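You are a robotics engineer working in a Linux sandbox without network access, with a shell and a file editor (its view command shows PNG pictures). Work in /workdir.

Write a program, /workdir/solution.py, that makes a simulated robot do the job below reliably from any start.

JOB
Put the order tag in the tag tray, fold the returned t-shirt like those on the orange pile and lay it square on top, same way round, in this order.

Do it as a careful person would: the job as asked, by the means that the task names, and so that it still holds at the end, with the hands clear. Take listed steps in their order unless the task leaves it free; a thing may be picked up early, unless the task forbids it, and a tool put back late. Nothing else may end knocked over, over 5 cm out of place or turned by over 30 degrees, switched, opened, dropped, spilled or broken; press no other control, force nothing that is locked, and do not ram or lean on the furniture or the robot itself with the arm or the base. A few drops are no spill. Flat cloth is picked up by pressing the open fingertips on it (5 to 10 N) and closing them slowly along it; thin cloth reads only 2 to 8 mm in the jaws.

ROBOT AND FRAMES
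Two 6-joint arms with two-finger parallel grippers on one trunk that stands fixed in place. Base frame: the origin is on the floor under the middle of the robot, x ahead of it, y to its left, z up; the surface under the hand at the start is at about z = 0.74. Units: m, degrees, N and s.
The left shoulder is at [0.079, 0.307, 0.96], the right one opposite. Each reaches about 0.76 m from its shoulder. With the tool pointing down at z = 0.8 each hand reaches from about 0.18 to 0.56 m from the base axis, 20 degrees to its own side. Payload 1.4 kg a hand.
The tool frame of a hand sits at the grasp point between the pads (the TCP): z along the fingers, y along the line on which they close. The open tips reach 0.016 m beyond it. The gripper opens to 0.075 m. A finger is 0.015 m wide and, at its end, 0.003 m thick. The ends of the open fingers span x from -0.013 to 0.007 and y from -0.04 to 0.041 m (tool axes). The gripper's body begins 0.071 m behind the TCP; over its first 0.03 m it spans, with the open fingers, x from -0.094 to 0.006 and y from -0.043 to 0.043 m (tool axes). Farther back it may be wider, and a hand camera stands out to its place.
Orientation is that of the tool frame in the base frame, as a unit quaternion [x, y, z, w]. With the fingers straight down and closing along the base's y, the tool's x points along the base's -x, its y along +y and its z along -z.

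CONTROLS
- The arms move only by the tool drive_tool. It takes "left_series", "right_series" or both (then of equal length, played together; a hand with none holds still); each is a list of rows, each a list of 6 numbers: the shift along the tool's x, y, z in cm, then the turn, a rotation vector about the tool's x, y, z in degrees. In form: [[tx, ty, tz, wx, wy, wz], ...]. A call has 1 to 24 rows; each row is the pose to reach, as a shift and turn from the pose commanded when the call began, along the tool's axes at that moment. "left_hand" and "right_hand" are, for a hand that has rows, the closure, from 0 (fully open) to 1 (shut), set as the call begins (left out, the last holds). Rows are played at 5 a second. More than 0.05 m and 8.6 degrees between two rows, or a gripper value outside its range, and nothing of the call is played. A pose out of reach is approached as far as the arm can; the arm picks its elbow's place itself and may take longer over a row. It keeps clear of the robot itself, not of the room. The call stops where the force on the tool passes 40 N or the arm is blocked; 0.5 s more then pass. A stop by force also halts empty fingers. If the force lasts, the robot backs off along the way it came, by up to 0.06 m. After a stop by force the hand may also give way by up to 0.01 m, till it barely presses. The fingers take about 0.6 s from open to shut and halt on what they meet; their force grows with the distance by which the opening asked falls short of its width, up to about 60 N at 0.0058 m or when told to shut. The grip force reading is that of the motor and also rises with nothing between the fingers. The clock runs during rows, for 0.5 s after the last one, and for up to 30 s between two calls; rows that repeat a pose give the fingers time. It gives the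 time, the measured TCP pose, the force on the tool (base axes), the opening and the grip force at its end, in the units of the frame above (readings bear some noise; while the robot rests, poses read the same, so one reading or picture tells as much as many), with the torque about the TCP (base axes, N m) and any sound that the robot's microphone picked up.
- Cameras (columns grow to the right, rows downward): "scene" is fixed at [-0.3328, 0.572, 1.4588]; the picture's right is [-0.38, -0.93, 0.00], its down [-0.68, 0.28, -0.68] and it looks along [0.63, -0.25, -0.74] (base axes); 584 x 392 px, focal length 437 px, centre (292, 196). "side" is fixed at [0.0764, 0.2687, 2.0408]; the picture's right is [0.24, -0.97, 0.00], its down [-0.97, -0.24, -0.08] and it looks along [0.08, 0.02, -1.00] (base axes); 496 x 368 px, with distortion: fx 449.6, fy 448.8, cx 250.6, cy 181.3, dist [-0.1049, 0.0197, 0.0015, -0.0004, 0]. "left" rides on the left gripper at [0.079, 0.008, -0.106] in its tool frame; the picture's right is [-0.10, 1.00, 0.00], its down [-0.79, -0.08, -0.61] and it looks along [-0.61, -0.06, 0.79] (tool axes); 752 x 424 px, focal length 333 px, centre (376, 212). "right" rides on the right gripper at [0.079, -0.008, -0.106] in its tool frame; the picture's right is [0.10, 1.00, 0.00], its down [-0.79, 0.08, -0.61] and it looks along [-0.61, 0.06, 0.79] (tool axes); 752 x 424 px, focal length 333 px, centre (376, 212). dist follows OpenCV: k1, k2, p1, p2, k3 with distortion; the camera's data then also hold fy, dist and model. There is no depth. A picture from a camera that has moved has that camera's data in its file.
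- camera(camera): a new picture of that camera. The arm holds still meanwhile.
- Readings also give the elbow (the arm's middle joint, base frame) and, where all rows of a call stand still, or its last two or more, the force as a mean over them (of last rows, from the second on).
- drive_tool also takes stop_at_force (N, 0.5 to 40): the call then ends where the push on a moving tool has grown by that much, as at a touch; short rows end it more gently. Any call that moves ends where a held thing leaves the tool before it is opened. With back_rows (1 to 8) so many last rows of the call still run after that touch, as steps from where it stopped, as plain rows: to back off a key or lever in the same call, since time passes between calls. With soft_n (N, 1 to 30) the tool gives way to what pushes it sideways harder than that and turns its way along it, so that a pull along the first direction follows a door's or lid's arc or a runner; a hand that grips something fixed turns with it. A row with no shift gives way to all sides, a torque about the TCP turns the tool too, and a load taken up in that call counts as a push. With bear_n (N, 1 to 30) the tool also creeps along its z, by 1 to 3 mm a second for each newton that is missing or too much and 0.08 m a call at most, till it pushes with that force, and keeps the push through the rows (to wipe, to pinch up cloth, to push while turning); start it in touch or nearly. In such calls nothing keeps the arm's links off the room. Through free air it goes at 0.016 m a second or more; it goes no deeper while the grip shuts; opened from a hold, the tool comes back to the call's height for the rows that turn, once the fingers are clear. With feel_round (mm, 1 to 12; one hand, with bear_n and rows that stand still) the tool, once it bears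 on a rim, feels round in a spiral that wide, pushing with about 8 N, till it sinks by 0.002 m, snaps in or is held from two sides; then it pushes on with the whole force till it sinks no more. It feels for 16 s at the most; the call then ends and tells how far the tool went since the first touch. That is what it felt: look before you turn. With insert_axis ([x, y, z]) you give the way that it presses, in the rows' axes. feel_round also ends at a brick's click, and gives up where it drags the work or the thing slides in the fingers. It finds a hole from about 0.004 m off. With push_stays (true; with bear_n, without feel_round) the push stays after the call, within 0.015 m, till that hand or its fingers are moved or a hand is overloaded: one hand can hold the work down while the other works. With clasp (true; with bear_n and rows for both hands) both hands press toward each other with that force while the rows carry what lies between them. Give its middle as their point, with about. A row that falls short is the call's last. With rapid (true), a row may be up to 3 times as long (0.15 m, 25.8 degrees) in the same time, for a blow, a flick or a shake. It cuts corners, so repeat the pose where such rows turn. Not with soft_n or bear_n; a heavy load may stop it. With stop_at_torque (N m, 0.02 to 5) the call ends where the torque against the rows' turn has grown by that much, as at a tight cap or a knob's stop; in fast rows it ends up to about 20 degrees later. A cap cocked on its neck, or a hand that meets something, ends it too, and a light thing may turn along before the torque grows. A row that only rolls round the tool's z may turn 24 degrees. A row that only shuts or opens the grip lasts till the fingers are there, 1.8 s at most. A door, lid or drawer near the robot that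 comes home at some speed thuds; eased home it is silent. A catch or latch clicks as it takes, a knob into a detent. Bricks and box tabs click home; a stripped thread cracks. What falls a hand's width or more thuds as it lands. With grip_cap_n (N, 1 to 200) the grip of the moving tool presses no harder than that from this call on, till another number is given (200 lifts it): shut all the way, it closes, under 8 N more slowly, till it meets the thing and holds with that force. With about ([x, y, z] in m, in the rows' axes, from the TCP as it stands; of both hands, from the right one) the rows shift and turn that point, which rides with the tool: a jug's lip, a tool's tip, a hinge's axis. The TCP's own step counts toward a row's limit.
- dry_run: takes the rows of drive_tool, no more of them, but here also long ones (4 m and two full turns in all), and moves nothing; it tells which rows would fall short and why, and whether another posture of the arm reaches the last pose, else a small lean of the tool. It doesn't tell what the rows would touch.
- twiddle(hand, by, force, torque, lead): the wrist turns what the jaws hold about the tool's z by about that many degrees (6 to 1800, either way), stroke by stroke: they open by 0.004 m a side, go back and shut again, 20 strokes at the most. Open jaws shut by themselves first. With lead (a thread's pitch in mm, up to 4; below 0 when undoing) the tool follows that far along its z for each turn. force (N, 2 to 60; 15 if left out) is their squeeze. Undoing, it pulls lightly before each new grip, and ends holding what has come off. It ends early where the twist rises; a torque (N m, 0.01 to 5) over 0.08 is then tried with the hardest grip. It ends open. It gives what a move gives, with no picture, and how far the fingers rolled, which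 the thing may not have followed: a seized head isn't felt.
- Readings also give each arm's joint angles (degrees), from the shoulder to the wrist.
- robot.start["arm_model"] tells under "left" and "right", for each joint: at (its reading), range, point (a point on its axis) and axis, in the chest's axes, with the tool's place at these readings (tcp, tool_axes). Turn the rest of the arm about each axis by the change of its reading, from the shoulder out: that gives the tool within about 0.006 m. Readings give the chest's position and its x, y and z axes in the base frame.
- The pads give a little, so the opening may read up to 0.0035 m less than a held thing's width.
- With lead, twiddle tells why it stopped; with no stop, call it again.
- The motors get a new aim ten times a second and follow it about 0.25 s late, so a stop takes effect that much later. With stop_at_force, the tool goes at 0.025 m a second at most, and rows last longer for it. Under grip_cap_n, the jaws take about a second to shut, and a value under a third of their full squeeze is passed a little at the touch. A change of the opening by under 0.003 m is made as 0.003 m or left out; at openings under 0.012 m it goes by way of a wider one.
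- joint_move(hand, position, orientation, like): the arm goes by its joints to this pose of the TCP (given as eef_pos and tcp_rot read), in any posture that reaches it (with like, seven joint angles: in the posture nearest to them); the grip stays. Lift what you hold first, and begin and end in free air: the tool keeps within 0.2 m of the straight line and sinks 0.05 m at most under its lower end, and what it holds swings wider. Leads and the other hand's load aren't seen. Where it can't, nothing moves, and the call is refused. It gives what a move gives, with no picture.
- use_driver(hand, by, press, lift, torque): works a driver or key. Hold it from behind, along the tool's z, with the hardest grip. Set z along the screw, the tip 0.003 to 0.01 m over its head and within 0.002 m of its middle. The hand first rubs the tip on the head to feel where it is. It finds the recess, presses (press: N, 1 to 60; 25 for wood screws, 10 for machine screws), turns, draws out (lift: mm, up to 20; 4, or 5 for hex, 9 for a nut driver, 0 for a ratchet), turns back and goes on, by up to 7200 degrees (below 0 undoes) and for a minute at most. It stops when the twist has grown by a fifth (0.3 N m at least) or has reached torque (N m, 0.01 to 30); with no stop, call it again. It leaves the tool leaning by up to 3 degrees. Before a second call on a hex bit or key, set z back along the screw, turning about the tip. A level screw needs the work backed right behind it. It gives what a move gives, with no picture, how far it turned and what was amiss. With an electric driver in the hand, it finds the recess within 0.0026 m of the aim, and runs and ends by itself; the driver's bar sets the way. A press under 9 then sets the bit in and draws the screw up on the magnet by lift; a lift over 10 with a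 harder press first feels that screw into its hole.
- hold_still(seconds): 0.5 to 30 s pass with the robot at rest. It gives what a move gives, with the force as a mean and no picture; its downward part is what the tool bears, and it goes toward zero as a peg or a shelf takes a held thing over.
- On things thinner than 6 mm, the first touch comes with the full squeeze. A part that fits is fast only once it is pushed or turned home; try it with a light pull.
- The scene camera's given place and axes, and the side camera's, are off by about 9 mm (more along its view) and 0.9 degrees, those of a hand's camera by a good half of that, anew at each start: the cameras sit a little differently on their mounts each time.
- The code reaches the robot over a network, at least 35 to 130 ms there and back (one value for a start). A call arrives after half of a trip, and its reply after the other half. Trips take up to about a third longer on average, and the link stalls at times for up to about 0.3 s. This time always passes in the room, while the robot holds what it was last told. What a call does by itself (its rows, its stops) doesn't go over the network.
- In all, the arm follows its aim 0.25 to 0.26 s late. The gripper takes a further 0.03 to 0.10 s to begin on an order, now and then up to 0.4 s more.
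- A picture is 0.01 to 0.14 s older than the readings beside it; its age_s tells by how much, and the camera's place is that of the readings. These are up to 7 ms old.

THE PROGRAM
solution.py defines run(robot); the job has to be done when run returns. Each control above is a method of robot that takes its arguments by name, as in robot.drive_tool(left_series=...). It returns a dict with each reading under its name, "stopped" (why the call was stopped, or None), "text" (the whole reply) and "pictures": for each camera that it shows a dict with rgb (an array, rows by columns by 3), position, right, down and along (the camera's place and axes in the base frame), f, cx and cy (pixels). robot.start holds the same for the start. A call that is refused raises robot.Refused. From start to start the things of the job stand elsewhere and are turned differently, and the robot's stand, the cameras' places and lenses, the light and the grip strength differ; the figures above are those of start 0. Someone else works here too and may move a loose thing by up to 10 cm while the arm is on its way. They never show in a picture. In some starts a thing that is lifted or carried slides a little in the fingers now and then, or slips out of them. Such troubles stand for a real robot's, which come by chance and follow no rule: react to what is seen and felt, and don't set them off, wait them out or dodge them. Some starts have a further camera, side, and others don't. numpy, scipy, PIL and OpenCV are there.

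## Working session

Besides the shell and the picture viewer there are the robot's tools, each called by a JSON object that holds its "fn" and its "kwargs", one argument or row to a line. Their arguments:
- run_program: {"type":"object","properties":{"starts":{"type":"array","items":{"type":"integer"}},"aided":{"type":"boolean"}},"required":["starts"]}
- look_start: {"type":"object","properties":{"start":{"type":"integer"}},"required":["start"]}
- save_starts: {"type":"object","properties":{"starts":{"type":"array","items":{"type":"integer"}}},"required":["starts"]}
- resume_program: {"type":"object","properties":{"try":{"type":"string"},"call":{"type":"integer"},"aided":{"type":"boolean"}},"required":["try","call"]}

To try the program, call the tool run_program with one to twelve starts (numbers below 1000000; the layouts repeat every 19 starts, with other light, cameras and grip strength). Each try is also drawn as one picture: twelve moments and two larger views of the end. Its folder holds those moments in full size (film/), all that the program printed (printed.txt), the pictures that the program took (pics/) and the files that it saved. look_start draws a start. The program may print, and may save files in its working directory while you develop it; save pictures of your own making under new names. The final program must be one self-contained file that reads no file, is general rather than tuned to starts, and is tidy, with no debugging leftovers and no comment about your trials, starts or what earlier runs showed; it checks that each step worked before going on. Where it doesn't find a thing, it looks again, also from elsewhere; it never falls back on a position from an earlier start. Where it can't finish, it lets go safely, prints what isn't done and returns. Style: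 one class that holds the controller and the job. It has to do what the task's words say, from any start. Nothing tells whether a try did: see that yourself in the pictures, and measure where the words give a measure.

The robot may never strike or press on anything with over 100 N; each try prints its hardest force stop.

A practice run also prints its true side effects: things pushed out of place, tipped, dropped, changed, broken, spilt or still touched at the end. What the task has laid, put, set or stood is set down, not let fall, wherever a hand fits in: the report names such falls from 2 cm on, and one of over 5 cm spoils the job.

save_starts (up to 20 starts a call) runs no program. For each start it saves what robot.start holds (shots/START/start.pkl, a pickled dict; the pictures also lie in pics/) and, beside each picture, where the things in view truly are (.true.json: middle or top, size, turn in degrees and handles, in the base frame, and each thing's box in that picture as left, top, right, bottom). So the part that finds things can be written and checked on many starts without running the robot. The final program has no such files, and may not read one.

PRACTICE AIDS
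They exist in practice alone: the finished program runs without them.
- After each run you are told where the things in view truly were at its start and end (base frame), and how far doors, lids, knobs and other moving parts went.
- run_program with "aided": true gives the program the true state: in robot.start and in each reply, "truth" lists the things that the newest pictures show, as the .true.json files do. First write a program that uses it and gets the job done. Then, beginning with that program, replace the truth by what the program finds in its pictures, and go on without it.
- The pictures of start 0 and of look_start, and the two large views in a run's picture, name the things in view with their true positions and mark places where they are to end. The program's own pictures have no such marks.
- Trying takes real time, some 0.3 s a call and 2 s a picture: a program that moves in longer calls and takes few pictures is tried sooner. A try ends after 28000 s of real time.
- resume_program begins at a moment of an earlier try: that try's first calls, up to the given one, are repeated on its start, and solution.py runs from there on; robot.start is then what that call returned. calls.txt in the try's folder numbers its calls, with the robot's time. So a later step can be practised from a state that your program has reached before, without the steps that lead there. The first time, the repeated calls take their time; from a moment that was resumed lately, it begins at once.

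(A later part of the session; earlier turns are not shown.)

```bash
cd /workdir && cat src/f_pile.py src/g_job.py src/i_run.py src/z_dev.py
```

```text
    # ---------------------------------------------------------- sliding the pile

    def view_pile(self, hands, spread=1):
        pile = self.places['pile']
        return [self.peek(hand, self.lookout(hand, pile, swing * spread, 0.14, 0.32, -2 * swing))
                for hand in hands or [self.nearer_hand(pile)] for swing in (-10, 10)]

    def fit_pile(self, views, guess):
        """The pile's place near a guess, turned so that the print lies on its proper side; or None."""
        terms = [(np.arange(3), lambda place, view=view, eye=self.eye(view), blob=blob:
                  self.shape_misfit(view, eye, 'pile', place, blob), 1.0)
                 for view, blob in self.sightings(views, 'pile', guess, 0.16)]
        if len(terms) < 2:
            return None
        top = self.grid((-0.09, -0.09), (0.091, 0.091), 0.003)
        for _ in range(2):
            fits = [self.adjust(guess + [0, 0, turn], np.array([0.05, 0.05, 60]), terms, np.geomspace(40, 4, 9))
                    for turn in (0, -20, 20)]
            place = max(fits, key=lambda place: sum((1 / (1 + (misfit(place) / 2) ** 2)).sum() for _, misfit, _ in terms))
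            printed = np.vstack([top[self.sample(view, view['labels'], self.to_base(place, top), self.sizes['pile'][2]) == PRINT]
                                 for view in views])
            quarters = round(self.bearing(-printed.mean(axis=0)) / 90) if len(printed) > 200 else 0
            if not quarters:
                break
            guess = np.r_[place[:2], self.wrap(place[2] + 90 * quarters)]
        return place

    def track_pile(self, hands=None):
        """Find the pile again near where it is thought to be."""
        for attempt in range(1, 4):
            views = self.view_pile(hands, attempt)
            place = self.fit_pile(views, self.places['pile'])
            if place is not None:
                sun = self.read_print(views, self.place_in(place, self.sun), self.sizes['pile'][2])
                if sun is not None:
                    turn = sun[2] - self.sun[2]
                    place = np.r_[self.to_base((*sun[:2], turn), -self.sun[:2]), turn]
                self.places['pile'] = place
                return
        self.look_for('pile')

    @staticmethod
    def spots_of(places, local):
        """Points given in the frames of many places, in the base frame."""
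        turn, local = np.exp(1j * np.radians(places[..., 2])), np.asarray(local)
        spots = places[..., 0] + 1j * places[..., 1] + turn * (local[..., 0] + 1j * local[..., 1])
        return np.stack([spots.real, spots.imag], axis=-1)

    def cramping(self, places, boxes):
        """By how much the pile, at these places, comes too near to boxes, to the table's edge or to the end of reach."""
        spots = self.spots_of(places[..., None, :], PILE_RIM)
        room = np.minimum.reduce([self.outside(box, spots) for box in boxes]).min(axis=-1)
        radius = np.minimum(*(self.radius(hand, places) for hand in HANDS))
        return np.maximum([0.025 - room, 0.07 + self.outside(self.table, places), 0.3 * (radius - 0.61)], 0).sum(axis=0)

    def way_round(self, goal, boxes):
        """The place by way of which the pile slides to a goal, clear of boxes and within reach."""
        start = self.places['pile']
        spots = np.vstack([goal[:2], self.grid((0.1, -0.7), (0.75, 0.5), 0.02).reshape(-1, 2)])
        vias = np.c_[spots, np.full(len(spots), start[2] + self.wrap(goal[2] - start[2]))]
        cramped = self.cramping(np.vstack([np.linspace(start, vias, 12), np.linspace(vias, vias[0], 12)]), boxes)
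        first, second = (np.linalg.norm(spots - end[:2], axis=1) for end in (start, goal))
        radius = np.minimum(*(self.radius(hand, spots) for hand in HANDS))
        cost = (first + second + 10 * cramped.max(axis=0) + 10 * np.maximum(np.abs(radius - 0.42) - 0.17, 0)
                + 10 * np.maximum(0.12 - self.outside(MOUNTING_PLATE, spots), 0) + (first < 0.06))
        cost[1:] += 0.12
        cost[0] -= first[0] < 0.06
        return vias[cost.argmin()]

    def plan_slide(self, goal):
        """A hand and its poses, with the open fingertips on one spot of the pile all the way to a goal; or None."""
        start = self.places['pile']
        places = np.linspace(start, goal, 5)
        hand = min(HANDS, key=lambda hand: self.radius(hand, places).max())
        outward, turns = self.azimuth(hand, places[self.radius(hand, places).argmax()]), places[:, 2] - places[2, 2]
        lead, options = 0.03 * self.direction(self.bearing(goal - start)), []
        for local, swing in itertools.product(self.grid((-0.07, -0.06), (0.071, 0.061), 0.01).reshape(-1, 2), range(-30, 31, 15)):
            spots, headings = self.spots_of(places, local), outward + swing + turns
            # The pull shifts the press ahead; too near the pile's edge, or the table's, that tips the shirts.
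            margin = min(-self.outside((*place, *SIZES['pile'][:2]), spot + side * self.direction(heading + 90) + ahead)
                         for place, spot, heading in zip(places[::4], spots[::4], headings[::4])
                         for side in (-SLIDE_OPENING / 2, SLIDE_OPENING / 2) for ahead in (0, lead))
            if margin > 0.028 and self.room(spots, ()).min() > 0.105:
                stretch = max(self.radius(hand, spots).max() - 0.48, 0)
                options.append((stretch - 1.5 * min(margin, 0.045) + 0.1 * np.linalg.norm(local) + 1e-4 * abs(swing), spots, headings))
        for _, spots, headings in sorted(options, key=lambda option: option[0])[:25]:
            poses = [self.level_stance(hand, self.point(spot, SIZES['pile'][2] + 0.006), [heading], 22)
                     for spot, heading in zip(spots, headings)]
            if all(poses) and self.within_joints(hand, poses[-1][0] + np.r_[lead, -0.02], poses[-1][1]):
                return hand, [(self.point(spot, SIZES['pile'][2]) - FINGER_TIP * axes[:, 2], axes)
                              for spot, (_, axes) in zip(spots, poses)]
        return None

    def plan_drag(self, goal, boxes, shortest):
        """The hand and poses that drag the pile as far towards a goal as it safely goes; or None."""
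        start = self.places['pile']
        leg = self.way_round(goal, boxes) - start
        return next(filter(None, (self.plan_slide(start + share * leg * [1, 1, turned])
                                  for share, turned in itertools.product((1, 0.85, 0.7, 0.55, 0.4, 0.25), (1, 0.4))
                                  if share * np.linalg.norm(leg[:2]) > shortest)), None)

    def bear_down(self, hand, shift, axes):
        """Shift a pressing hand's aim, deeper or less deep as its force asks for; whether it followed."""
        deeper = np.clip((SLIDE_PRESS - self.reading[hand + '_wrist_force'][2]) / 1500, -0.005, 0.006)
        return self.move({hand: [(self.aimed(hand)[0] + np.r_[shift, -deeper], axes)]}, 0.06, lag=0.08)

    def drag_pile(self, hand, way):
        """Press on the pile so firmly that it slides as one, and lead it along a way."""
        position, axes = way[0]
        self.travel(hand, self.shifted(hand, (position + 0.035 * UP, axes), (0, 0)), 0.16, SLIDE_OPENING)
        self.holding[hand] = True
        self.move({hand: [self.correct(hand, (position + 0.004 * UP, axes))]}, 0.06)
        for _ in range(12):
            if self.reading[hand + '_wrist_force'][2] > SLIDE_PRESS - 2:
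                break
            self.bear_down(hand, (0, 0), axes)
        run = (way[-1][0] - position)[:2]
        # The loaded arm gives, so the fingertips stay a little behind their reading.
        goal = self.actual(hand)[0][:2] + run * (1 + 0.012 / np.linalg.norm(run))
        for _ in range(50):
            left = goal - self.actual(hand)[0][:2]
            distance = np.linalg.norm(left)
            step = min(distance, 0.02)
            share = np.clip(1 - (distance - step) / np.linalg.norm(run), 0, 0.999) * (len(way) - 1)
            axes = self.between(way[int(share)], way[int(share) + 1], share % 1)[1]
            if (distance < 0.005 or not self.bear_down(hand, left * step / distance, axes)
                    or self.reading[hand + '_wrist_force'][2] < 0.45 * SLIDE_PRESS):
                break
        # The sideways pull is let off first, or the top shirt would slip as the press eases.
        position, axes = self.actual(hand)[0], self.aimed(hand)[1]
        self.move({hand: [(np.r_[position[:2], self.aimed(hand)[0][2]], axes)]}, 0.06, lag=0.08)
        self.holding[hand] = False
        self.move({hand: [self.shifted(hand, (position + rise * UP, axes), (0, 0)) for rise in (0.005, 0.08)]}, 0.1)
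        self.places['pile'] = self.places['pile'] + np.r_[run - (goal - position[:2]), self.wrap(
            self.bearing(axes[:, 1]) - self.bearing(way[0][1][:, 1]))]

    def push_attitudes(self):
        """Tool axes, best first, in which only the shut fingertips lead along x, each with the TCP's offset."""
        options, normals = [], np.r_[self.direction(np.array([-10, 10])), np.zeros((1, 2))]
        for lean, towards, roll in itertools.product(range(6, 55, 6), range(-80, 81, 20), range(0, 360, 15)):
            axes = self.turn(2, towards) @ self.turn(1, -lean) @ self.turn(2, roll) @ TOOL_DOWN
            end, body = FINGER_END @ axes.T, FINGER_BODY @ axes.T
            lead, floor = end[end[:, 0].argmax()], end[:, 2].min()
            gap = ((lead - body) @ normals).min()
            if gap > 0.002 and lead[2] - floor < 0.01 and body[:, 2].min() - floor > 0.004:
                options.append((min(gap, 0.02) - 0.5 * (lead[2] - floor) - 1e-4 * lean, axes,
                                np.array([-lead[0], -lead[1], 0.005 - floor])))
        return [option[1:] for option in sorted(options, key=lambda option: -option[0])]

    def push_poses(self, spots, normal, check):
        """Poses, all in one attitude, with the fingertips leading along a normal at the spots; or None."""
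        turn = self.turn(2, normal)
        for axes, offset in self.push_attitudes:
            poses = [(self.point(spot, 0) + turn @ offset, turn @ axes) for spot in spots]
            if check(*poses):
                return poses
        return None

    def push_reach(self):
        """How far from its shoulder a hand can push, for normals every ten degrees off the arm's direction."""
        reach = np.zeros(37)
        for index in range(19):
            for radius in np.arange(0.7, 0.2, -0.015):
                if self.push_poses([BASE['left'][:2] + (radius, 0)], 10 * index,
                                   lambda pose: self.within_joints('left', *pose)):
                    reach[index] = reach[36 - index] = radius
                    break
        return reach

    def push_moves(self):
        """Pushes in the pile's frame, as rows: contact, normal, the fingertips' stroke, and the pile's shift and turn."""
        rows = []
        for normal, offset, slant, length in itertools.product(
                (0, 90, 180, 270), (-0.07, -0.045, -0.02, 0.0, 0.02, 0.045, 0.07), (-15, 0), (0.02, 0.045, 0.08)):
            depth, span = PILE_FOOT / 2 if normal % 180 == 0 else PILE_FOOT[::-1] / 2
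            start = np.array([-depth, offset * span / 0.1])
            stroke, place, contact = length * self.direction(slant * np.sign(offset)), np.zeros(3), start.copy()
            for _ in range(8):
                # Quasi-static pushing: the force keeps within the friction cone, and the tip slides if it has to.
                step, lever = self.to_local((0, 0, place[2]), stroke / 8), np.array([-contact[1], contact[0]])
                mobility = np.eye(2) + np.outer(lever, lever) / PILE_GYRATION ** 2
                force = np.linalg.solve(mobility, step)
                force = np.array([1.0, np.clip(force[1] / force[0], -PUSH_FRICTION, PUSH_FRICTION)])
                force *= step[0] / (mobility @ force)[0]
                contact[1] += step[1] - (mobility @ force)[1]
                place = np.r_[self.to_base(place, force), place[2] + np.degrees(lever @ force / PILE_GYRATION ** 2)]
            if (offset or not slant) and abs(place[2]) < 26 and abs(contact[1]) < span - 0.012:
                frame = (0, 0, normal)
                rows.append([*self.to_base(frame, start), normal + place[2] / 2, *self.to_base(frame, stroke),
                             *self.to_base(frame, place[:2]), place[2]])
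        return np.array(rows)

    def push_margin(self, hand, places, move):
        """How far within a hand's reach a push is, at these places of the pile."""
        margins = []
        for share in (-0.2, 1.0):
            spots = self.spots_of(places, move[:2] + share * move[3:5])
            away = spots - BASE[hand][:2]
            off = (places[..., 2] + move[2] - np.degrees(np.arctan2(away[..., 1], away[..., 0]))) % 360
            margins += [np.interp(off, np.arange(0, 361, 10), self.push_reach) - 0.015 - self.radius(hand, spots),
                        self.radius(hand, spots) - 0.22, self.outside(MOUNTING_PLATE, spots) - 0.09]
        return np.minimum.reduce(margins)

    def push_price(self, places, move, boxes):
        """What a push costs at these places of the pile; without end where the hands lack reach or room for it."""
        behind = [self.spots_of(places, move[:2] - back * self.direction(move[2])) for back in (0.025, 0.06, 0.09)]
        margin = np.minimum.reduce([np.maximum(*(self.push_margin(hand, places, move) for hand in HANDS)),
                                    -self.outside(self.table, behind[0]) - 0.012, self.outside(self.wall(), behind[2]) - 0.085,
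                                    *(self.outside(box, spots) - 0.025 for box in boxes for spots in behind[:2])])
        return np.where(margin > 0, PUSH_COST + 2 * np.maximum(0.025 - margin, 0), np.inf)

    def pushed(self, places, move):
        return np.concatenate([self.spots_of(places, move[5:7]), places[..., 2:] + move[7]], axis=-1)

    def miss(self, places, goal):
        """How far the pile is from a goal at these places, its turn included."""
        return np.linalg.norm(places[..., :2] - goal[:2], axis=-1) + 0.0012 * np.abs(self.wrap(places[..., 2] - goal[2]))

    def push_outlook(self, goal, boxes):
        """A function that tells for places of the pile how far from a goal it will end, the pushes' cost included."""
        start, step = self.places['pile'], np.array([0.015, 0.015, 7.5])
        ends = np.array([start, [*goal[:2], start[2] + self.wrap(goal[2] - start[2])]])
        low, high = ends[1] - step * np.ceil((ends[1] - ends.min(axis=0)) / step + (12, 12, 8)), ends.max(axis=0) + step * (12, 12, 8)
        places = np.stack(np.meshgrid(*map(np.arange, low, high, step), indexing='ij'), axis=-1)
        cramped = 4 * np.maximum(self.cramping(places, boxes) - self.cramping(ends, boxes).max(), 0)
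        outlook, free = self.miss(places, goal) + cramped, cramped < 0.1
< truncated lines 231-334 >
...      if len(printed) * CELL ** 2 < 0.001 * len(views):
            return False
        self.sun = np.r_[np.median(printed, axis=0), 0.0]
        sun = self.read_print(views, self.place_in(pile, self.sun), LOADED_PILE[2])
        if sun is not None:
            self.sun = np.r_[self.to_local(pile, sun), self.wrap(sun[2] - pile[2])]
        return (np.abs(self.sun - PILE_SUN) < (0.028 + self.leniency, 0.026 + self.leniency, 13)).all() and overhang < 3e-4

    def take_off_pile(self):
        """Lift a t-shirt that lies badly on the pile off it again."""
        for spot in self.to_base(self.places['pile'], [(-0.02, 0.0), (0.06, 0.0), (0.0, 0.05), (0.0, -0.05)]):
            hand = self.nearer_hand(spot)
            pose = self.level_stance(hand, self.point(spot, LOADED_PILE[2] + FINGER_TIP),
                                     self.azimuth(hand, spot) + np.array([0, -30, 30]))
            if pose:
                self.travel(hand, self.lean(hand, pose[0] + 0.04 * UP, pose[1]), 0.17, 0.05)
                self.close_on_cloth({hand: pose}, 7)
                if self.has_cloth(hand):
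                    self.trail(hand, [(spot, 0.2), (spot, 0.48)])
                    break
                self.let_go([hand])
        self.sizes['pile'], self.sun = SIZES['pile'], np.array(PILE_SUN)

    # --------------------------------------------------------------- making room

    def plan_tray_slide(self, goal):
        """A hand and its poses astride one wall of the tray, where that is and at a goal; or None."""
        options = []
        for hand, side, along, tilt in itertools.product(HANDS, range(0, 360, 90), (90, -90), range(-24, 33, 8)):
            wall = self.direction(side) * (np.array(SIZES['tray'][:2]) / 2 - 0.002)
            poses = [(self.point(self.to_base(place, wall), 0.034), self.attitude(place[2] + side + along, tilt))
                     for place in (self.places['tray'], goal)]
            if all(self.reaches(hand, position + rise * UP, axes) for position, axes in poses for rise in (0, 0.04)):
                options.append((abs(tilt) + 2000 * max(0, 0.035 - self.clearance(poses[0][0], ['tag']))
                                + 0.1 * abs(self.joints_for(hand, *poses[0])[5]), hand, poses))
        return min(options, key=lambda option: option[0])[1:] if options else None

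    def slide_tray(self, goal):
        """Take the tray by a wall and slide it to a place; whether it is now there."""
        for _ in range(6):
            self.locate(self.look_for('tray'), 'tag')
            tray = self.places['tray']
            turn = self.wrap(goal[2] - tray[2], 90)
            if np.linalg.norm(goal[:2] - tray[:2]) < 0.018 and abs(turn) < 10:
                return True
            plan = self.plan_tray_slide(np.r_[goal[:2], tray[2] + turn])
            if plan is None:
                break
            hand, (first, last) = plan
            self.travel(hand, (first[0] + 0.04 * UP, first[1]), 0.1, 0.04)
            if self.locate([self.shoot(hand)], 'tray') and np.linalg.norm(self.places['tray'][:2] - tray[:2]) > 0.015:
                continue
            self.holding[hand] = True
            if self.move({hand: [self.correct(hand, first)]}, 0.08):
                self.set_jaws([hand], 0.0, grip_cap_n=25)
                self.move({hand: [self.correct(hand, last)]}, 0.08)
                self.places['tray'] = tray + np.r_[(self.actual(hand)[0] - first[0])[:2], turn]
            self.let_go([hand], opening=0.03)
        return False

    def parking_place(self, thing, end):
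        """The place within a hand's reach where a thing is most out of the way of a lay with this end."""
        place, home, size = self.places[thing], self.homes.get(thing, self.places[thing]), self.sizes[thing][0] / 2
        spots = np.vstack([place[:2], self.grid((-0.1, -0.9), (0.8, 0.9), 0.02).reshape(-1, 2)])
        lay = (*self.to_base(end, (-0.17, 0)), end[2], 0.53, 0.5)
        radius = np.minimum.reduce([self.radius(hand, spots) for hand in (HANDS if thing == 'pile' else [self.nearer_hand(place)])])
        fits = np.minimum.reduce([self.room(spots, ()) - size - 0.012, 0.55 - radius, radius - 0.25,
                                  self.clearance(spots, {'tray', 'pile'} - {thing}) - size - 0.1,
                                  self.outside(MOUNTING_PLATE, spots) - size - 0.05]) > 0
        score = np.minimum(self.outside(lay, spots) - size, 0.1) - 0.15 * np.linalg.norm(spots - home[:2], axis=1)
        score[1:] -= 0.02 + ~fits[1:]
        return np.r_[spots[score.argmax()], place[2]]

    def make_room(self):
        """Move the tray, and the pile if need be, away from where both hands work best."""
        self.look_for('tray')
        self.look_for('pile')
        (beside, end), (without, free_end) = self.plan_final_lay(['pile']), self.plan_final_lay([])
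        crowded = without > beside + 0.02
        goal = self.parking_place('tray', free_end if crowded else end)
        if (goal != self.places['tray']).any():
            self.homes.setdefault('tray', self.places['tray'])
            self.slide_tray(goal)
        if crowded:
            self.track_pile()
            self.homes.setdefault('pile', self.places['pile'])
            heap = self.watch(self.hanging_place())
            self.slide_pile(self.parking_place('pile', free_end), [(*heap['middle'], 0.0, *2 * heap['points'].std(axis=0))])

    # ------------------------------------------------------------------- the job

    def pile_up(self, shirt, packet):
        """Slide the pile before the folded t-shirt and draw that up on it."""
        self.track_pile()
        self.homes.setdefault('pile', self.places['pile'])
        for _ in range(3):
            before = self.place_in(packet, (-packet[3] / 2 - PILE_FOOT[0] / 2 - 0.035, 0, 0))
            if not self.slide_pile(before, [packet]):
                raise RuntimeError('the pile does not come within reach of both hands')
            self.track_pile(HANDS)
            if self.carry_to_pile(shirt, packet):
                if self.inspect_pile():
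                    return
                break
            shirt = self.watch(packet[:2], 0.012)
            packet = self.fit_box(shirt, packet, PACKET)
            if not self.is_neat(shirt, packet):
                break
        raise RuntimeError('the t-shirt does not lie square on the pile')

    def fold_and_pile(self):
        """Spread, fold and pile the t-shirt, from wherever it lies."""
        self.leniency = next(self.leniencies)
        if self.sizes['pile'] == LOADED_PILE:
            self.take_off_pile()
        self.make_room()
        self.pile_up(*self.fold(*self.spread(self.watch(self.hanging_place()))))

    def put_pile_back(self):
        if 'pile' in self.homes:
            self.track_pile()
            if not self.slide_pile(self.homes['pile']):
                raise RuntimeError('the pile is not back in its place')

    def put_tray_back(self):
        if 'tray' in self.homes and not self.slide_tray(self.homes['tray']):
            raise RuntimeError('the tray is not back in its place')
        if 'tray' in self.homes and self.outside(self.box_of('tray'), self.places['tag']) > 0:
            self.put_tag_in_tray()

    def persist(self, step, tries):
        """Do a step; where it fails, let go, draw back and begin it anew. Whether it was done."""
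        trouble = None
        for attempt in range(tries + 1):
            try:
                if trouble:
                    self.command = {hand: self.read_pose(hand) for hand in HANDS}
                    self.set_down()
                    self.rest()
                if attempt < tries:
                    step()
                    return True
            except (RuntimeError, self.robot.Refused) as error:
                trouble = error
        print(f'Not done: {step.__name__.replace("_", " ")} ({trouble}).')
        return False

    def work(self):
        """Do the job's steps in their order, put back what was moved aside, and draw the hands clear."""
        steps = [self.survey, self.put_tag_in_tray, self.fold_and_pile]
        while steps and self.persist(steps[0], MOST_TRIES):
            steps.pop(0)
        for step in steps[1:]:
            print(f'Not begun: {step.__name__.replace("_", " ")}.')
        for step in (self.put_pile_back, self.put_tray_back, self.rest):
            self.persist(step, 2)


def run(robot):
    ShirtFolder(robot).work()


import pickle, time, traceback
class Budget(Exception): pass
BUDGET=11; CALLS=1150
class Dev(ShirtFolder):
    def __init__(s, robot):
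        super().__init__(robot); s.n=0; s.f=open('trace.txt','w'); s.lf=open('log.pkl','wb'); s.truth={}; s.keep(robot.start); s.t0=time.time()
        s.dump('start',None,{k:v for k,v in robot.start.items() if k!='pictures'},list(robot.start['pictures']))
    def keep(s,r):
        for t in r.get('truth') or []:
            if t['name'].startswith('folded') and t['centre'][2]<0.785: continue
            s.truth[t['name']]=t
    def dump(s,*a): pickle.dump((s.n,)+a,s.lf); s.lf.flush()
    def say(s,*a): print(f"[{s.n}] t={s.reading['time_s']:.0f}/{time.time()-s.t0:.0f}",*[np.round(x,3) if isinstance(x,(np.ndarray,float)) else x for x in a],file=s.f,flush=True)
    def call(s,control,**k):
        if s.n>CALLS: raise Budget()
        r=super().call(control,**k); s.n+=1; s.keep(r); s.lastreply=r
        d={a:b for a,b in r.items() if a not in('pictures','text')}
        if control=='camera':
            p=dict(r['pictures'][k['camera']]); p['rgb']=cv2.imencode('.jpg',p['rgb'][:,:,::-1],[1,96,cv2.IMWRITE_JPEG_SAMPLING_FACTOR,cv2.IMWRITE_JPEG_SAMPLING_FACTOR_444])[1]; d['pictures']={k['camera']:p}
        s.dump(control,k,d,dict(s.command))
        if r.get('stopped'): s.say('STOP',r['stopped'])
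        return r
    def keep_track(s,hand,*a):
        c=s.command[hand]; ok=super().keep_track(hand,*a)
        if not ok: s.say('SHORT',hand,'cmd',c[0],'read',s.read_pose(hand)[0],s.angle_between(c[1],s.read_pose(hand)[1]),s.reading[hand+'_wrist_force'])
        return ok
    def data(s,tag,d): s.dump('data',tag,d,None)
    def watch(s,*a,**k):
        sh=super().watch(*a,**k); s.record(sh); return sh
    def record(s,sh,**k):
        t=s.truth.get('returned t-shirt',{}); s.data('shirt',dict(outline=sh['outline'],print=sh['print'],truth=t,views=[v['n'] for v in sh['views']],**k)); s.say('shirt area',sh['area'],'open',t.get('lies_open'))
    def shoot(s,c):
        v=super().shoot(c); v['n']=s.n; return v
    def realign(s,h,*a):
        r=super().realign(h,*a); s.ra[h]=r; return r
    ra={}
    def pinch(s,poses,*a,**k):
        ok=super().pinch(poses,*a,**k); s.data('pinch',{h:p[0]+0.015*p[1][:,2] for h,p in poses.items()})
        for h,p in poses.items(): s.say('pinch',h,p[0][:2],'shift',np.round(s.ra[h]*1000),'miss',np.round((s.actual(h)[0]-p[0]-np.r_[s.ra[h],0])*1000),'tilt',round(np.degrees(np.arccos(-p[1][2,2]))),'w',s.grip_width(h))
        return ok
    def set_jaws(s,hands,opening,**k):
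        r=super().set_jaws(hands,opening,**k)
        if 'bear_n' in k and not all(map(s.has_cloth,hands)): s.say('EMPTY',[h for h in hands if not s.has_cloth(h)])
        return r
    def judge(s):
        if 'returned t-shirt' not in s.truth: return
        t=s.truth['returned t-shirt']; p=s.truth['folded orange t-shirt']; p=(*p['centre'][:2],p['yaw']+90); L=lambda x:np.round(1000*s.to_local(p,x)).astype(int).tolist()
        s.say('JUDGE corners',L(t['corners']),'neck',L(t['neck']),'own',L(t['own_corners']),'z',[round(1000*(c[2]-.802)) for c in t['own_corners']+[t['neck']]],'top',round(t['top_z']-.802,3))
    def piles(s):
        T=sorted([t for t in s.lastreply.get('truth') or [] if t['name'].startswith('folded')],key=lambda t:-t['centre'][2]); T=[(*t['centre'][:2],t['yaw']+90) for t in T]
        return T and (np.round(T[0],3), [np.round(np.r_[1000*s.to_local(T[0],t[:2]),t[2]-T[0][2]]).tolist() for t in T[1:]])
    def track_pile(s,*a,**k):
        g=s.places['pile']; V=super().track_pile(*a,**k); s.say('pile guess',g,'seen',s.places['pile'],*s.piles()); return V
    def bear_down(s,h,*a):
        r=super().bear_down(h,*a); s.fs.append(round(s.reading[h+'_wrist_force'][2])); return r
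    def drag_pile(s,h,way,*a):
        s.fs=[]; super().drag_pile(h,way,*a); s.say('drag',h,way[0][0],way[-1][0],'tilt',[round(np.degrees(np.arccos(-p[1][2,2]))) for p in way],s.fs)
    def lay_out(s,*a):
        s.say('lay',*a); s.lays+=1; return super().lay_out(*a)
    lays=0
    def plan_grasp(s,*a):
        if s.lays>=BUDGET: raise Budget()
        g=super().plan_grasp(*a); s.say('grasp',g and g[0]); return g
    def lift_and_stretch(s,*a):
        w=super().lift_and_stretch(*a); s.say('width',w); return w
    def fetch(s,*a): s.say('fetch'); s.lays+=1; return super().fetch(*a)
    def set_down(s): s.say('SETDOWN',s.holding); return super().set_down()
    def spread(s,*a):
        r=super().spread(*a); s.state('flat'); s.say('FLAT',r[1]); return r
    def fold_sides(s,*a):
        r=super().fold_sides(*a); s.state('strip'); s.say('STRIP'); return r
    def is_neat(s,sh,pk):
        r=super().is_neat(sh,pk); sun=s.read_print(sh['views'],s.place_in(pk,PILE_SUN),0.02); s.state('packet')
        s.say('PACKET',r,pk,'out',np.percentile(s.outside(pk,sh['outline']),98),'sun',None if sun is None else np.r_[s.to_local(pk,sun),sun[2]-pk[2]]); return r
    def slide_tray(s,g):
        s.say('tray from',s.places['tray'],'to',g); r=super().slide_tray(g); t=s.truth.get('tag tray',{}); s.say('TRAY',r,s.places['tray'],t.get('centre'),t.get('yaw')); s.state('tray'); return r
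    def slide_pile(s,g,*a):
        s.say('pile to',g); r=super().slide_pile(g,*a); s.say('SLID',r,s.places['pile']-g); s.state('slid')
        if not a: s.data('snap',[v['n'] for v in s.view_pile(None)]); s.judge()
        return r
    def inspect_pile(s):
        r=super().inspect_pile(); s.say('INSPECT',r,s.sun); s.state('laid'); s.judge(); s.say(*s.piles()); return r
    def persist(s,step,tries):
        def logged():
            s.say('STEP',step.__name__)
            try: step()
            except Exception as e: s.say('FAILED',traceback.format_exc()[-700:] if not isinstance(e,RuntimeError) else repr(e)); raise
            s.state(step.__name__)
        logged.__name__=step.__name__
        return super().persist(logged,tries)
    def state(s,tag): s.dump('state',tag,{k:v for k,v in s.__dict__.items() if k in('errors','places','table','truth','holding','homes','sun','sizes','fixtures','casts')},None)
def run(robot):
    s=Dev(robot)
    try: main(s)
    except Exception: s.say(traceback.format_exc())
    s.state('end'); s.say('end')
def restore(s,errors,places,table,casts=None):
    s.casts=casts or dict.fromkeys(errors,(0,0))
    s.errors={k:np.array(v) for k,v in errors.items()}; s.places={k:np.array(v) for k,v in places.items()}; s.table=np.array(table)
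    s.fixed_cameras=[k for k in errors if k not in HANDS]; s.fixtures=[*ROBOT_PARTS,s.wall()]; s.state('restored')
```

```bash
cd /workdir && sed -n 228,338p src/f_pile.py
```

```text
        places = np.stack(np.meshgrid(*map(np.arange, low, high, step), indexing='ij'), axis=-1)
        cramped = 4 * np.maximum(self.cramping(places, boxes) - self.cramping(ends, boxes).max(), 0)
        outlook, free = self.miss(places, goal) + cramped, cramped < 0.1

        def look_up(places):
            cells = np.c_[places[:, :2], start[2] + self.wrap(places[:, 2] - start[2])] - low
            return ndimage.map_coordinates(outlook, (cells / step).T, order=1, cval=1.0)
        pushes = []
        for move in self.push_moves:
            price = self.push_price(places[free], move, boxes) + cramped[free]
            cells = tuple(index[price < np.inf] for index in np.nonzero(free))
            pushes.append((cells, price[price < np.inf], ((self.pushed(places[cells], move) - low) / step).T))
        for _ in range(8):
            for cells, price, arrivals in pushes:
                outlook[cells] = np.minimum(outlook[cells], price + ndimage.map_coordinates(outlook, arrivals, order=1, cval=1.0))
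        return look_up

    def plan_pushes(self, goal, boxes, outlook):
        """The pushes that are better than leaving the pile where it is, best first, with what they come to."""
        place = self.places['pile'][None]
        totals = [self.push_price(place, move, boxes)[0] + outlook(self.pushed(place, move))[0] for move in self.push_moves]
        return [(totals[index], self.push_moves[index]) for index in np.argsort(totals) if totals[index] < self.miss(place[0], goal)]

    def push_pile(self, move):
        """Make a push with the shut fingertips against the lowest shirt; False if no hand can."""
        place = self.places['pile']
        contact, normal = self.to_base(place, move[:2]), place[2] + move[2]
        stroke, back = self.to_base((0, 0, place[2]), move[3:5]), -0.03 * self.direction(normal)
        side = round(move[2] / 90) % 4
        slack = self.push_slack.get(side, 0.008)
        touch = contact + slack * self.direction(normal)
        for hand in sorted(HANDS, key=lambda hand: -self.push_margin(hand, place, move)):
            poses = self.push_poses([contact + back, touch, touch + stroke], normal, lambda first, second, last: (
                self.reaches(hand, *first) and self.reaches(hand, *second) and self.reaches(hand, *last, ['tray'])))
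            above = poses and self.lean(hand, poses[0][0] + 0.09 * UP, poses[0][1])
            if above:
                self.travel(hand, above, 0.15, 0.0)
                if (self.move({hand: [(poses[0][0] + 0.015 * UP, poses[0][1])]}, 0.12)
                        and self.move({hand: [self.correct(hand, poses[0])]}, 0.08)):
                    self.move({hand: [self.correct(hand, pose) for pose in poses[1:]]}, 0.07)
                    self.places['pile'] = self.pushed(place, move)
                position, axes = self.aimed(hand)
                self.move({hand: [self.lean(hand, position + np.r_[back, rise], axes) for rise in (0.01, 0.1)]}, 0.15)
                expected = self.places['pile']
                self.track_pile()
                lost = (expected - self.places['pile'])[:2] @ self.direction(normal)
                self.push_slack[side] = np.clip(slack + 0.6 * lost, 0.0, 0.03)
                return True
        return False

    def slide_pile(self, goal, boxes=()):
        """Bring the pile to a place, round boxes, looking after each move; whether it is there."""
        boxes = [*boxes, self.box_of('tray'), (*MOUNTING_PLATE[:3], *np.subtract(MOUNTING_PLATE[3:5], 0.04))]
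        outlook, prospects = self.push_outlook(goal, boxes), []
        for _ in range(MOST_PUSHES):
            miss = self.miss(self.places['pile'], goal)
            if miss < 0.02:
                break
            pushes = self.plan_pushes(goal, boxes, outlook)
            prospects.append(pushes[0][0] if pushes else np.inf)
            # It is dragged only where pushes get nowhere, and never with the t-shirt on top.
            stuck = prospects[-1] > 0.072 or min(prospects[-4:]) > min(prospects[:-4], default=np.inf) - 0.004
            drag = stuck and miss > 0.045 and self.sizes['pile'] != LOADED_PILE and self.plan_drag(goal, boxes, 0.06)
            if drag:
                self.drag_pile(*drag)
                self.track_pile()
                prospects.clear()
            elif stuck and miss < 0.03 or not any(self.push_pile(move) for _, move in pushes[:20]):
                break
        return self.miss(self.places['pile'], goal) < 0.04

    # -------------------------------------------------------------------- piling

    def plan_carry(self, shirt, packet):
        """Waypoints that take the folded t-shirt by the corners of its fold and draw it up on the pile; or None."""
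        pile, top = self.places['pile'], SIZES['pile'][2]
        spots = self.corner_spots(shirt, (*packet[:2], packet[2] + 180), 0.005, 0.016)
        width = np.linalg.norm(spots['left'] - spots['right']) + 0.004
        way = [(0, 0), (0, 0.03), (0.08, 0.1), (0.25, 0.15), (0.55, 0.15), (0.78, 0.115), (0.92, top + 0.03), (1, top + 0.018)]
        tips = {hand: [self.point(spots[hand] + share * (self.to_base(pile, (-0.086, side * width)) - spots[hand]), height)
                       for share, height in way] for hand, side in zip(HANDS, (0.5, -0.5))}
        turns = [self.turn(2, min(1, 1.5 * share) * self.wrap(pile[2] - packet[2])) for share, _ in way]
        return self.plan_hold(tips, turns, packet[2] + 90)

    def carry_to_pile(self, shirt, packet):
        """Lay the folded t-shirt on the pile; False if the fingers got no hold of it."""
        ways = self.plan_carry(shirt, packet)
        if ways is None:
            raise RuntimeError('the folded t-shirt is out of reach')
        shifts = self.pinch({hand: way[0] for hand, way in ways.items()}, shirt, 0.05)
        if shifts:
            self.sizes['pile'] = LOADED_PILE
            if not self.move({hand: [self.shifted(hand, pose, (shifts[hand] - shifts[self.other(hand)]) / 2)
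                                     for pose in way[1:]] for hand, way in ways.items()}, 0.1):
                raise RuntimeError('the t-shirt has slipped on its way to the pile')
        self.let_go(HANDS, opening=0.035)
        return bool(shifts)

    def inspect_pile(self):
        """Note the t-shirt's print on the pile, to track the pile by; whether the t-shirt lies square."""
        pile, views = self.places['pile'], self.view_pile(HANDS)
        local = self.grid((-0.17, -0.15), (0.17, 0.15), CELL)
        seen = np.array([self.sample(view, view['labels'], self.to_base(pile, local), LOADED_PILE[2]) for view in views])
        cloth = local[((seen == CLOTH).sum(axis=0) > 2) & ~(seen == TABLE).any(axis=0)]
        overhang = (self.outside((0, 0, 0, *PILE_FOOT), cloth) > 0.018 + self.leniency).sum() * CELL ** 2
        printed = np.vstack([local[labels == PRINT] for labels in seen])
        if len(printed) * CELL ** 2 < 0.001 * len(views):
            return False
        self.sun = np.r_[np.median(printed, axis=0), 0.0]
        sun = self.read_print(views, self.place_in(pile, self.sun), LOADED_PILE[2])
        if sun is not None:
```

```bash
cd /workdir && sed -n 1,300p src/d_cloth.py
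```

```text
    # -------------------------------------------------------- seeing the t-shirt

    def clearance(self, points, things=('tray', 'pile')):
        """How far points are from things."""
        return np.minimum.reduce([np.ones(np.shape(points)[:-1]), *(self.outside(box, points) for box in self.obstacles(things))])

    def room(self, points, things=('tray', 'pile')):
        """How far points are from the table's edge and from things."""
        return np.minimum(-self.outside(self.table, points), self.clearance(points, things))

    def chart(self, views, height=0.005):
        """The t-shirt from above: cells that some picture shows as cloth and none as table."""
        grid = self.grid((-0.1, -0.9), (1.0, 0.8), CELL)
        seen = []
        for view in views:
            labels = view['labels'].copy()
            for thing in ('tray', 'pile'):
                corners = self.solid(thing, self.places[thing])
                corners[:, :2] += 0.12 * (corners[:, :2] - self.places[thing][:2])
                pixels = self.pixels_of(view, corners)
                if np.abs(pixels).max() < 5000:
                    hidden = cv2.fillConvexPoly(np.zeros_like(labels), cv2.convexHull(pixels.astype(np.int32)), 1)
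                    labels[(hidden > 0) & (labels != TABLE)] = OTHER
            seen.append(self.sample(view, labels, grid, height))
        seen = np.array(seen)
        votes, bare = ((seen == CLOTH) | (seen == PRINT)).sum(axis=0), seen == TABLE
        # A view that alone shows much table where the others show cloth is misplaced.
        strays = (bare & (bare.sum(axis=0) == 1) & (votes >= 3)).sum(axis=(1, 2)) * CELL ** 2
        trusted = (strays < 0.003) | (strays < strays.max())
        cloth = (votes > 0) & ~bare[trusted].any(axis=0)
        cloth = self.morph(cloth & (self.outside(self.table, grid) < 0.002), cv2.MORPH_OPEN, 3)
        outlines = self.outlines(self.morph(cloth, cv2.MORPH_CLOSE, 5))
        if not outlines or max(map(cv2.contourArea, outlines)) * CELL ** 2 < 0.003:
            return None
        outline = max(outlines, key=cv2.contourArea)
        mask = cv2.fillPoly(np.zeros(cloth.shape, np.uint8), [outline], 1) > 0
        printed = self.morph(mask, cv2.MORPH_ERODE, 3) & ((seen == PRINT).sum(axis=0) > 0.5 * (seen == CLOTH).sum(axis=0))
        return {'grid': grid, 'mask': mask, 'points': grid[mask], 'print': grid[printed], 'views': views,
                'outline': grid[outline[:, 1], outline[:, 0]], 'middle': grid[mask].mean(axis=0),
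                'area': mask.sum() * CELL ** 2, 'height': height}

    def watch(self, middle, height=0.005):
        """Look at the t-shirt, thought to lie round a place, from several sides."""
        for attempt in range(3):
            views = []
            for hand in HANDS:
                if self.radius(hand, middle) < 0.75 or attempt:
                    for swing, distance in ((-12, 0.36), (12, 0.2)) if hand == 'left' else ((12, 0.36), (-12, 0.2)):
                        views.append(self.peek(hand, self.lookout(hand, middle, swing * (1 + 2 * attempt), distance)))
                self.rest([hand])
            shirt = self.chart(views + [self.shoot(camera) for camera in self.fixed_cameras], height)
            if shirt and (attempt or np.linalg.norm(shirt['middle'] - middle) < 0.2):
                return shirt
            middle = shirt['middle'] if shirt else middle
        raise RuntimeError('the t-shirt is not to be seen')

    @staticmethod
    def tip(shirt, spot):
        """A point of the outline, with the way into the cloth and the share of cloth round it."""
        near = shirt['points'][np.linalg.norm(shirt['points'] - spot, axis=1) < 0.04]
        inward = near.mean(axis=0) - spot
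        return {'at': spot, 'inward': inward / np.linalg.norm(inward), 'cover': len(near) * CELL ** 2 / (np.pi * 0.04 ** 2)}

    def tips(self, shirt):
        """The corners of the outline, sharpest first."""
        found = []
        for tip in sorted((self.tip(shirt, spot) for spot in shirt['outline'][::2]), key=lambda tip: tip['cover']):
            if tip['cover'] < 0.4 and all(np.linalg.norm(tip['at'] - other['at']) > 0.06 for other in found):
                found.append(tip)
        return found

    def edge_near(self, shirt, spot):
        """The point of the cloth's edge that is nearest to a spot, and the way into the cloth there."""
        outline = shirt['outline']
        index = np.linalg.norm(outline - spot, axis=1).argmin()
        piece = outline[np.arange(index - 6, index + 7) % len(outline)]
        middle = piece.mean(axis=0)
        along, inward = np.linalg.svd(piece - middle)[2]
        near = shirt['points'][np.linalg.norm(shirt['points'] - middle, axis=1) < 0.02]
        return middle + along * (along @ (outline[index] - middle)), inward * np.sign(inward @ (near.mean(axis=0) - middle))

    @staticmethod
    def beyond(polygon, points):
        """How far points lie outside a polygon; negative within it."""
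        edges = np.roll(polygon, -1, axis=0) - polygon
        spans = np.asarray(points)[..., None, :] - polygon
        shares = np.clip((spans * edges).sum(axis=-1) / (edges ** 2).sum(axis=-1), 0, 1)
        distances = np.linalg.norm(spans - shares[..., None] * edges, axis=-1).min(axis=-1)
        angles = np.degrees(np.arctan2(spans[..., 1], spans[..., 0]))
        winding = ShirtFolder.wrap(np.roll(angles, -1, axis=-1) - angles).sum(axis=-1)
        return np.where(np.abs(winding) > 180, -distances, distances)

    def fit(self, shirt, polygon, place):
        """The place (x, y, turn), near a given one, at which a pattern's outline best agrees with the cloth's."""
        outline = self.thinned(shirt['outline'], 250)
        terms = [(np.arange(3), lambda place: 1000 * self.beyond(polygon, self.to_local(place, outline)), 0.05)]
        return self.adjust(place, np.array([0.02, 0.02, 5]), terms, np.geomspace(15, 5, 6))

    @staticmethod
    def sun_on(shirt):
        """Where the print is, if most of it shows; else None."""
        return np.median(shirt['print'], axis=0) if len(shirt['print']) * CELL ** 2 > 0.002 else None

    def recognise(self, shirt):
        """The place of the hem's middle and the way to the collar, for cloth that lies more or less open."""
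        step, centre = 4 * CELL, np.array([0.21, 0.0])
        window = self.grid((-0.4, -0.4), (0.405, 0.405), step) + centre
        body = self.beyond(BODY, window) / step
        whole = np.minimum(self.beyond(SHIRT, window) / step, body)
        # Cloth counts for a place within the pattern and against it outside, most of all near the hem's edges.
        worth = np.select([whole > 0, body > 0, window[..., 0] > 0.25], [np.maximum(0.5 - 0.8 * whole, -2), 0.6, 0.7], 1.0)
        worth = (worth - 2 * body * np.exp(-body ** 2 / 4) * (window[..., 0] < 0.18)).astype(np.float32)
        cloth = cv2.resize(shirt['mask'].astype(np.float32), None, fx=0.25, fy=0.25, interpolation=cv2.INTER_AREA)
        spots, sun = shirt['grid'][0, 0] + step * (self.grid((0, 0), cloth.shape, 1) + 0.375), self.sun_on(shirt)
        best = (-np.inf, None)
        for turn in range(0, 360, 6):
            turned = cv2.warpAffine(worth, cv2.getRotationMatrix2D((40, 40), turn, 1), worth.shape,
                                    borderMode=cv2.BORDER_REPLICATE)
            score = cv2.filter2D(cloth, -1, turned, borderType=cv2.BORDER_CONSTANT)
            if sun is not None:
                misses = np.linalg.norm(spots + self.to_base((0, 0, turn), SHIRT_SUN - centre) - sun, axis=-1)
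                score = score + 150 / (1 + (misses / 0.03) ** 2)
            if score.max() > best[0]:
                best = score.max(), np.r_[self.to_base((*spots.reshape(-1, 2)[score.argmax()], turn), -centre), turn]
        return best[1]

    def corners(self, shirt, place):
        """The tips that stand for the hem's ends and the sleeves, in turn round the cloth, each with a cost for doubt."""
        local, found = self.to_local(place, shirt['outline']), []
        for side, part in ((-1, 'hem'), (-1, 'sleeve'), (1, 'sleeve'), (1, 'hem')):
            corner, outward, slack = ((0.0, 0.155), (-1.0, 1.0), 0.025) if part == 'hem' else ((0.31, 0.21), (0.3, 1.0), 0.045)
            index = (local * [1, side] @ outward).argmax()
            doubt = max(0.0, np.linalg.norm(local[index] * [1, side] - corner) / slack - 1)
            found.append({**self.tip(shirt, shirt['outline'][index]), 'part': part, 'doubt': 0.6 * doubt})
        return found

    def realign(self, hand, shirt, spot):
        """How far from its charted place a hand's camera, close by, sees the cloth's edge round a spot."""
        view = self.shoot(hand)
        table = self.morph(self.morph(view['labels'] == TABLE, cv2.MORPH_OPEN, 3), cv2.MORPH_DILATE, 11)
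        edge = np.vstack(self.outlines(self.morph(view['labels'] == CLOTH, cv2.MORPH_OPEN, 5)) + [np.zeros((0, 2), int)])
        points = self.on_plane(view, self.rays_of(view, edge[table[edge[:, 1], edge[:, 0]]]), shirt['height'])
        points = self.thinned(points[np.linalg.norm(points - spot, axis=1) < 0.1], 80)
        if len(points) < 20:
            return np.zeros(2)
        outline = shirt['outline'][::3]
        terms = [(np.arange(2), lambda shift: 1000 * self.beyond(outline, points - shift), 2 / len(points))]
        return self.adjust(np.zeros(2), np.full(2, 0.004), terms, np.geomspace(25, 5, 6))

    # ------------------------------------------------------------ handling cloth

    def reach_margin(self, hand, points):
        """Roughly how far within a hand's reach points at the table's height lie."""
        radius = self.radius(hand, points)
        return np.minimum.reduce([PINCH_REACH - radius, radius - 0.18,
                                  self.outside(MOUNTING_PLATE, points) - 0.075 - 0.35 * np.maximum(radius - 0.45, 0)])

    def pinch_margin(self, hand, points):
        return np.minimum.reduce([self.reach_margin(hand, points), -self.outside(self.table, points) - 0.01,
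                                  self.clearance(points) - 0.045])

    def pinch_choices(self, hand, spot, heading):
        """All poses with level fingertips at a spot, best first, each with a cost for leaning and for its heading."""
        if self.room(spot, ['pile']) < 0.008 or self.clearance(spot, ['tray']) < 0.04:
            return []
        azimuth, choices = self.azimuth(hand, spot), []
        for swing, tilt in itertools.product(range(-105, 106, 15), range(-28, 45, 8)):
            axes = self.attitude(azimuth + swing, tilt)
            pose = self.point(spot, 0) - FINGER_TIP * axes[:, 2], axes
            if all(self.reaches(hand, pose[0] + rise * UP, axes) for rise in (-0.004, 0.04)):
                choices.append((abs(self.wrap(azimuth + swing - heading, 180)) + abs(tilt) + 0.1 * abs(swing), pose))
        return sorted(choices, key=lambda choice: choice[0])

    def best_ways(self, choices):
        """Of each hand's ways, given with their costs, the cheapest that leave the arms room; or None."""
        if not all(choices.values()):
            return None
        if len(choices) == 1:
            return {hand: min(choice, key=lambda option: option[0])[1] for hand, choice in choices.items()}
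        left, right = (np.array([[self.balls(hand, pose) for pose in way] for _, way in choices[hand]]) for hand in HANDS)
        gaps = np.array([(np.linalg.norm(balls[:, :, None, :3] - right[:, :, None, :, :3], axis=-1)
                          - balls[:, :, None, 3] - right[:, :, None, :, 3]).min(axis=(1, 2, 3)) for balls in left])
        costs = np.add.outer(*([cost for cost, _ in choices[hand]] for hand in HANDS))
        best = np.unravel_index((costs - 4000 * np.minimum(gaps, 0.04) + 1e4 * (gaps < ARMS_GAP)).argmin(), gaps.shape)
        return {hand: choices[hand][index][1] for hand, index in zip(HANDS, best)} if gaps[best] >= ARMS_GAP else None

    def holding_at(self, hand, tip, axes):
        """The pose with the fingertips at a point that differs least from these axes, or None."""
        for twist in (0, -12, 12, -24, 24, -36, 36, -50, 50):
            pose = tip - FINGER_TIP * axes[:, 2], self.turn(2, twist) @ axes
            for _ in range(2):
                pose = pose and self.lean(hand, tip - FINGER_TIP * pose[1][:, 2], pose[1])
            if pose:
                return pose
        return None

    def plan_hold(self, tips, turns, heading):
        """Ways that pinch at each hand's first point and lead the tips through the others, turned as asked; or None."""
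        choices = {}
        for hand, points in tips.items():
            choices[hand] = []
            for cost, first in self.pinch_choices(hand, points[0][:2], heading)[:40]:
                way, strain = [first], []
                for tip, turn in zip(points[1:], turns[1:]):
                    way.append(self.holding_at(hand, tip, turn @ first[1]))
                    if way[-1] is None or self.angle_between(way[-1][1], way[-2][1]) > 75:
                        break
                    strain.append(self.angle_between(way[-1][1], turn @ first[1]))
                else:
                    choices[hand].append((cost + np.mean(strain) + strain[-1], way))
        return self.best_ways(choices)

    def shifted(self, hand, pose, shift):
        """A pose moved by a level shift, and leaned if it then has to."""
        return self.lean(hand, pose[0] + np.r_[shift, 0], pose[1]) or pose

    def hover(self, poses, opening):
        """Take empty hands to poses near each other, one after the other; whether they got there."""
        if len(poses) == 1:
            self.travel(*next(iter(poses.items())), 0.1, opening)
            return True
        second, height = max(itertools.product(HANDS, (0.06, 0.1, 0.16)), key=lambda option: self.gap_on_way(
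            option[0], self.way_over(option[0], poses[option[0]], option[1]), poses[self.other(option[0])]))
        self.travel(self.other(second), poses[self.other(second)], 0.1, opening)
        return self.move({second: self.way_over(second, poses[second], height)}, 0.4, opening)

    def close_on_cloth(self, aims, force):
        """Come down on the cloth, bear on it and shut the fingers."""
        self.move({hand: [(position + 0.014 * UP, axes)] for hand, (position, axes) in aims.items()}, 0.12)
        self.move({hand: [self.correct(hand, (position + 0.005 * UP, axes))] for hand, (position, axes) in aims.items()}, 0.1)
        self.holding.update(dict.fromkeys(aims, True))
        light = list(aims)
        for _ in range(4):
            self.move({hand: [self.aimed(hand)] * 3 for hand in light}, bear_n=force)
            light = [hand for hand in light if self.reading[hand + '_wrist_force'][2] < 4]
            if not light:
                break
        self.set_jaws(aims, 0.0, bear_n=force, grip_cap_n=60)

    def pinch(self, poses, shirt, opening=0.04, tries=3):
        """Pinch the cloth at a pose for each hand; the corrections of the aims, or None if one got none."""
        if not self.hover({hand: self.lean(hand, position + 0.05 * UP, axes) for hand, (position, axes) in poses.items()}, opening):
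            return None
        shifts = {hand: self.realign(hand, shirt, position[:2]) for hand, (position, _) in poses.items()}
        if max(map(np.linalg.norm, shifts.values())) > 0.035:
            return None
        for attempt in range(tries):
            aims = {}
            for hand, (position, axes) in poses.items():
                inward = shirt['middle'] - position[:2]
                # Leaning fingers slide forward as they bear down, so they start a little short.
                aims[hand] = self.shifted(hand, (position, axes), shifts[hand] - 0.018 * axes[:2, 2]
                                          + 0.005 * attempt * inward / np.linalg.norm(inward))
            self.close_on_cloth(aims, 6 + attempt)
            poses = {hand: pose for hand, pose in poses.items() if not self.has_cloth(hand)}
            if not poses:
                return shifts
            self.move({hand: [(aims[hand][0] + 0.025 * UP, aims[hand][1])] for hand in poses}, 0.12)
            self.set_jaws(poses, opening + 0.008 * (attempt + 1))
        return None

    def has_cloth(self, hand):
        return self.grip_width(hand) > 0.0008

    def let_go(self, hands, stroke=None, opening=0.025):
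        """Open the fingers, stroke the pinched end flat if asked to, and draw them up till they shut on nothing."""
        self.set_jaws(hands, opening)
        if stroke:
            self.move(stroke, 0.1)
        self.holding.update(dict.fromkeys(hands, False))
        low = {hand: self.aimed(hand) for hand in hands}
        for attempt in range(1, 4):
            self.raise_hands(low, 0.07)
            self.set_jaws(low, 0.0)
            low = {hand: pose for hand, pose in low.items() if self.has_cloth(hand)}
            if not low:
                return
            self.move({hand: [pose] for hand, pose in low.items()}, 0.1)
            self.set_jaws(low, 0.05)
            self.move({hand: [self.lean(hand, position - 0.03 * attempt * axes[:, 2], axes) or (position, axes)]
                       for hand, (position, axes) in low.items()}, 0.1)
        self.raise_hands(low, 0.07)

    def set_down(self):
        """Lower whatever the hands hold, hanging cloth on a free part of the table, and let go."""
        full = [hand for hand in HANDS if self.holding[hand] and self.has_cloth(hand)]
        hands = [hand for hand in full if self.aimed(hand)[0][2] > TABLE_Z + 0.16]
        for _ in range(3):
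            if hands and self.arms_gap({hand: self.aimed(hand) for hand in HANDS}) < 0.04:
                self.step_apart()
        if len(hands) == 2:
            width = np.clip(self.hands_apart(), 0.22, 0.3)
            self.lay_out(width, self.plan_lay(width, 0.2, 0.12), 0.2)
        elif hands:
            hand = hands[0]
            self.let_go([self.other(hand)])
            self.rest([self.other(hand)])
            self.trail(hand, [])
        else:
```

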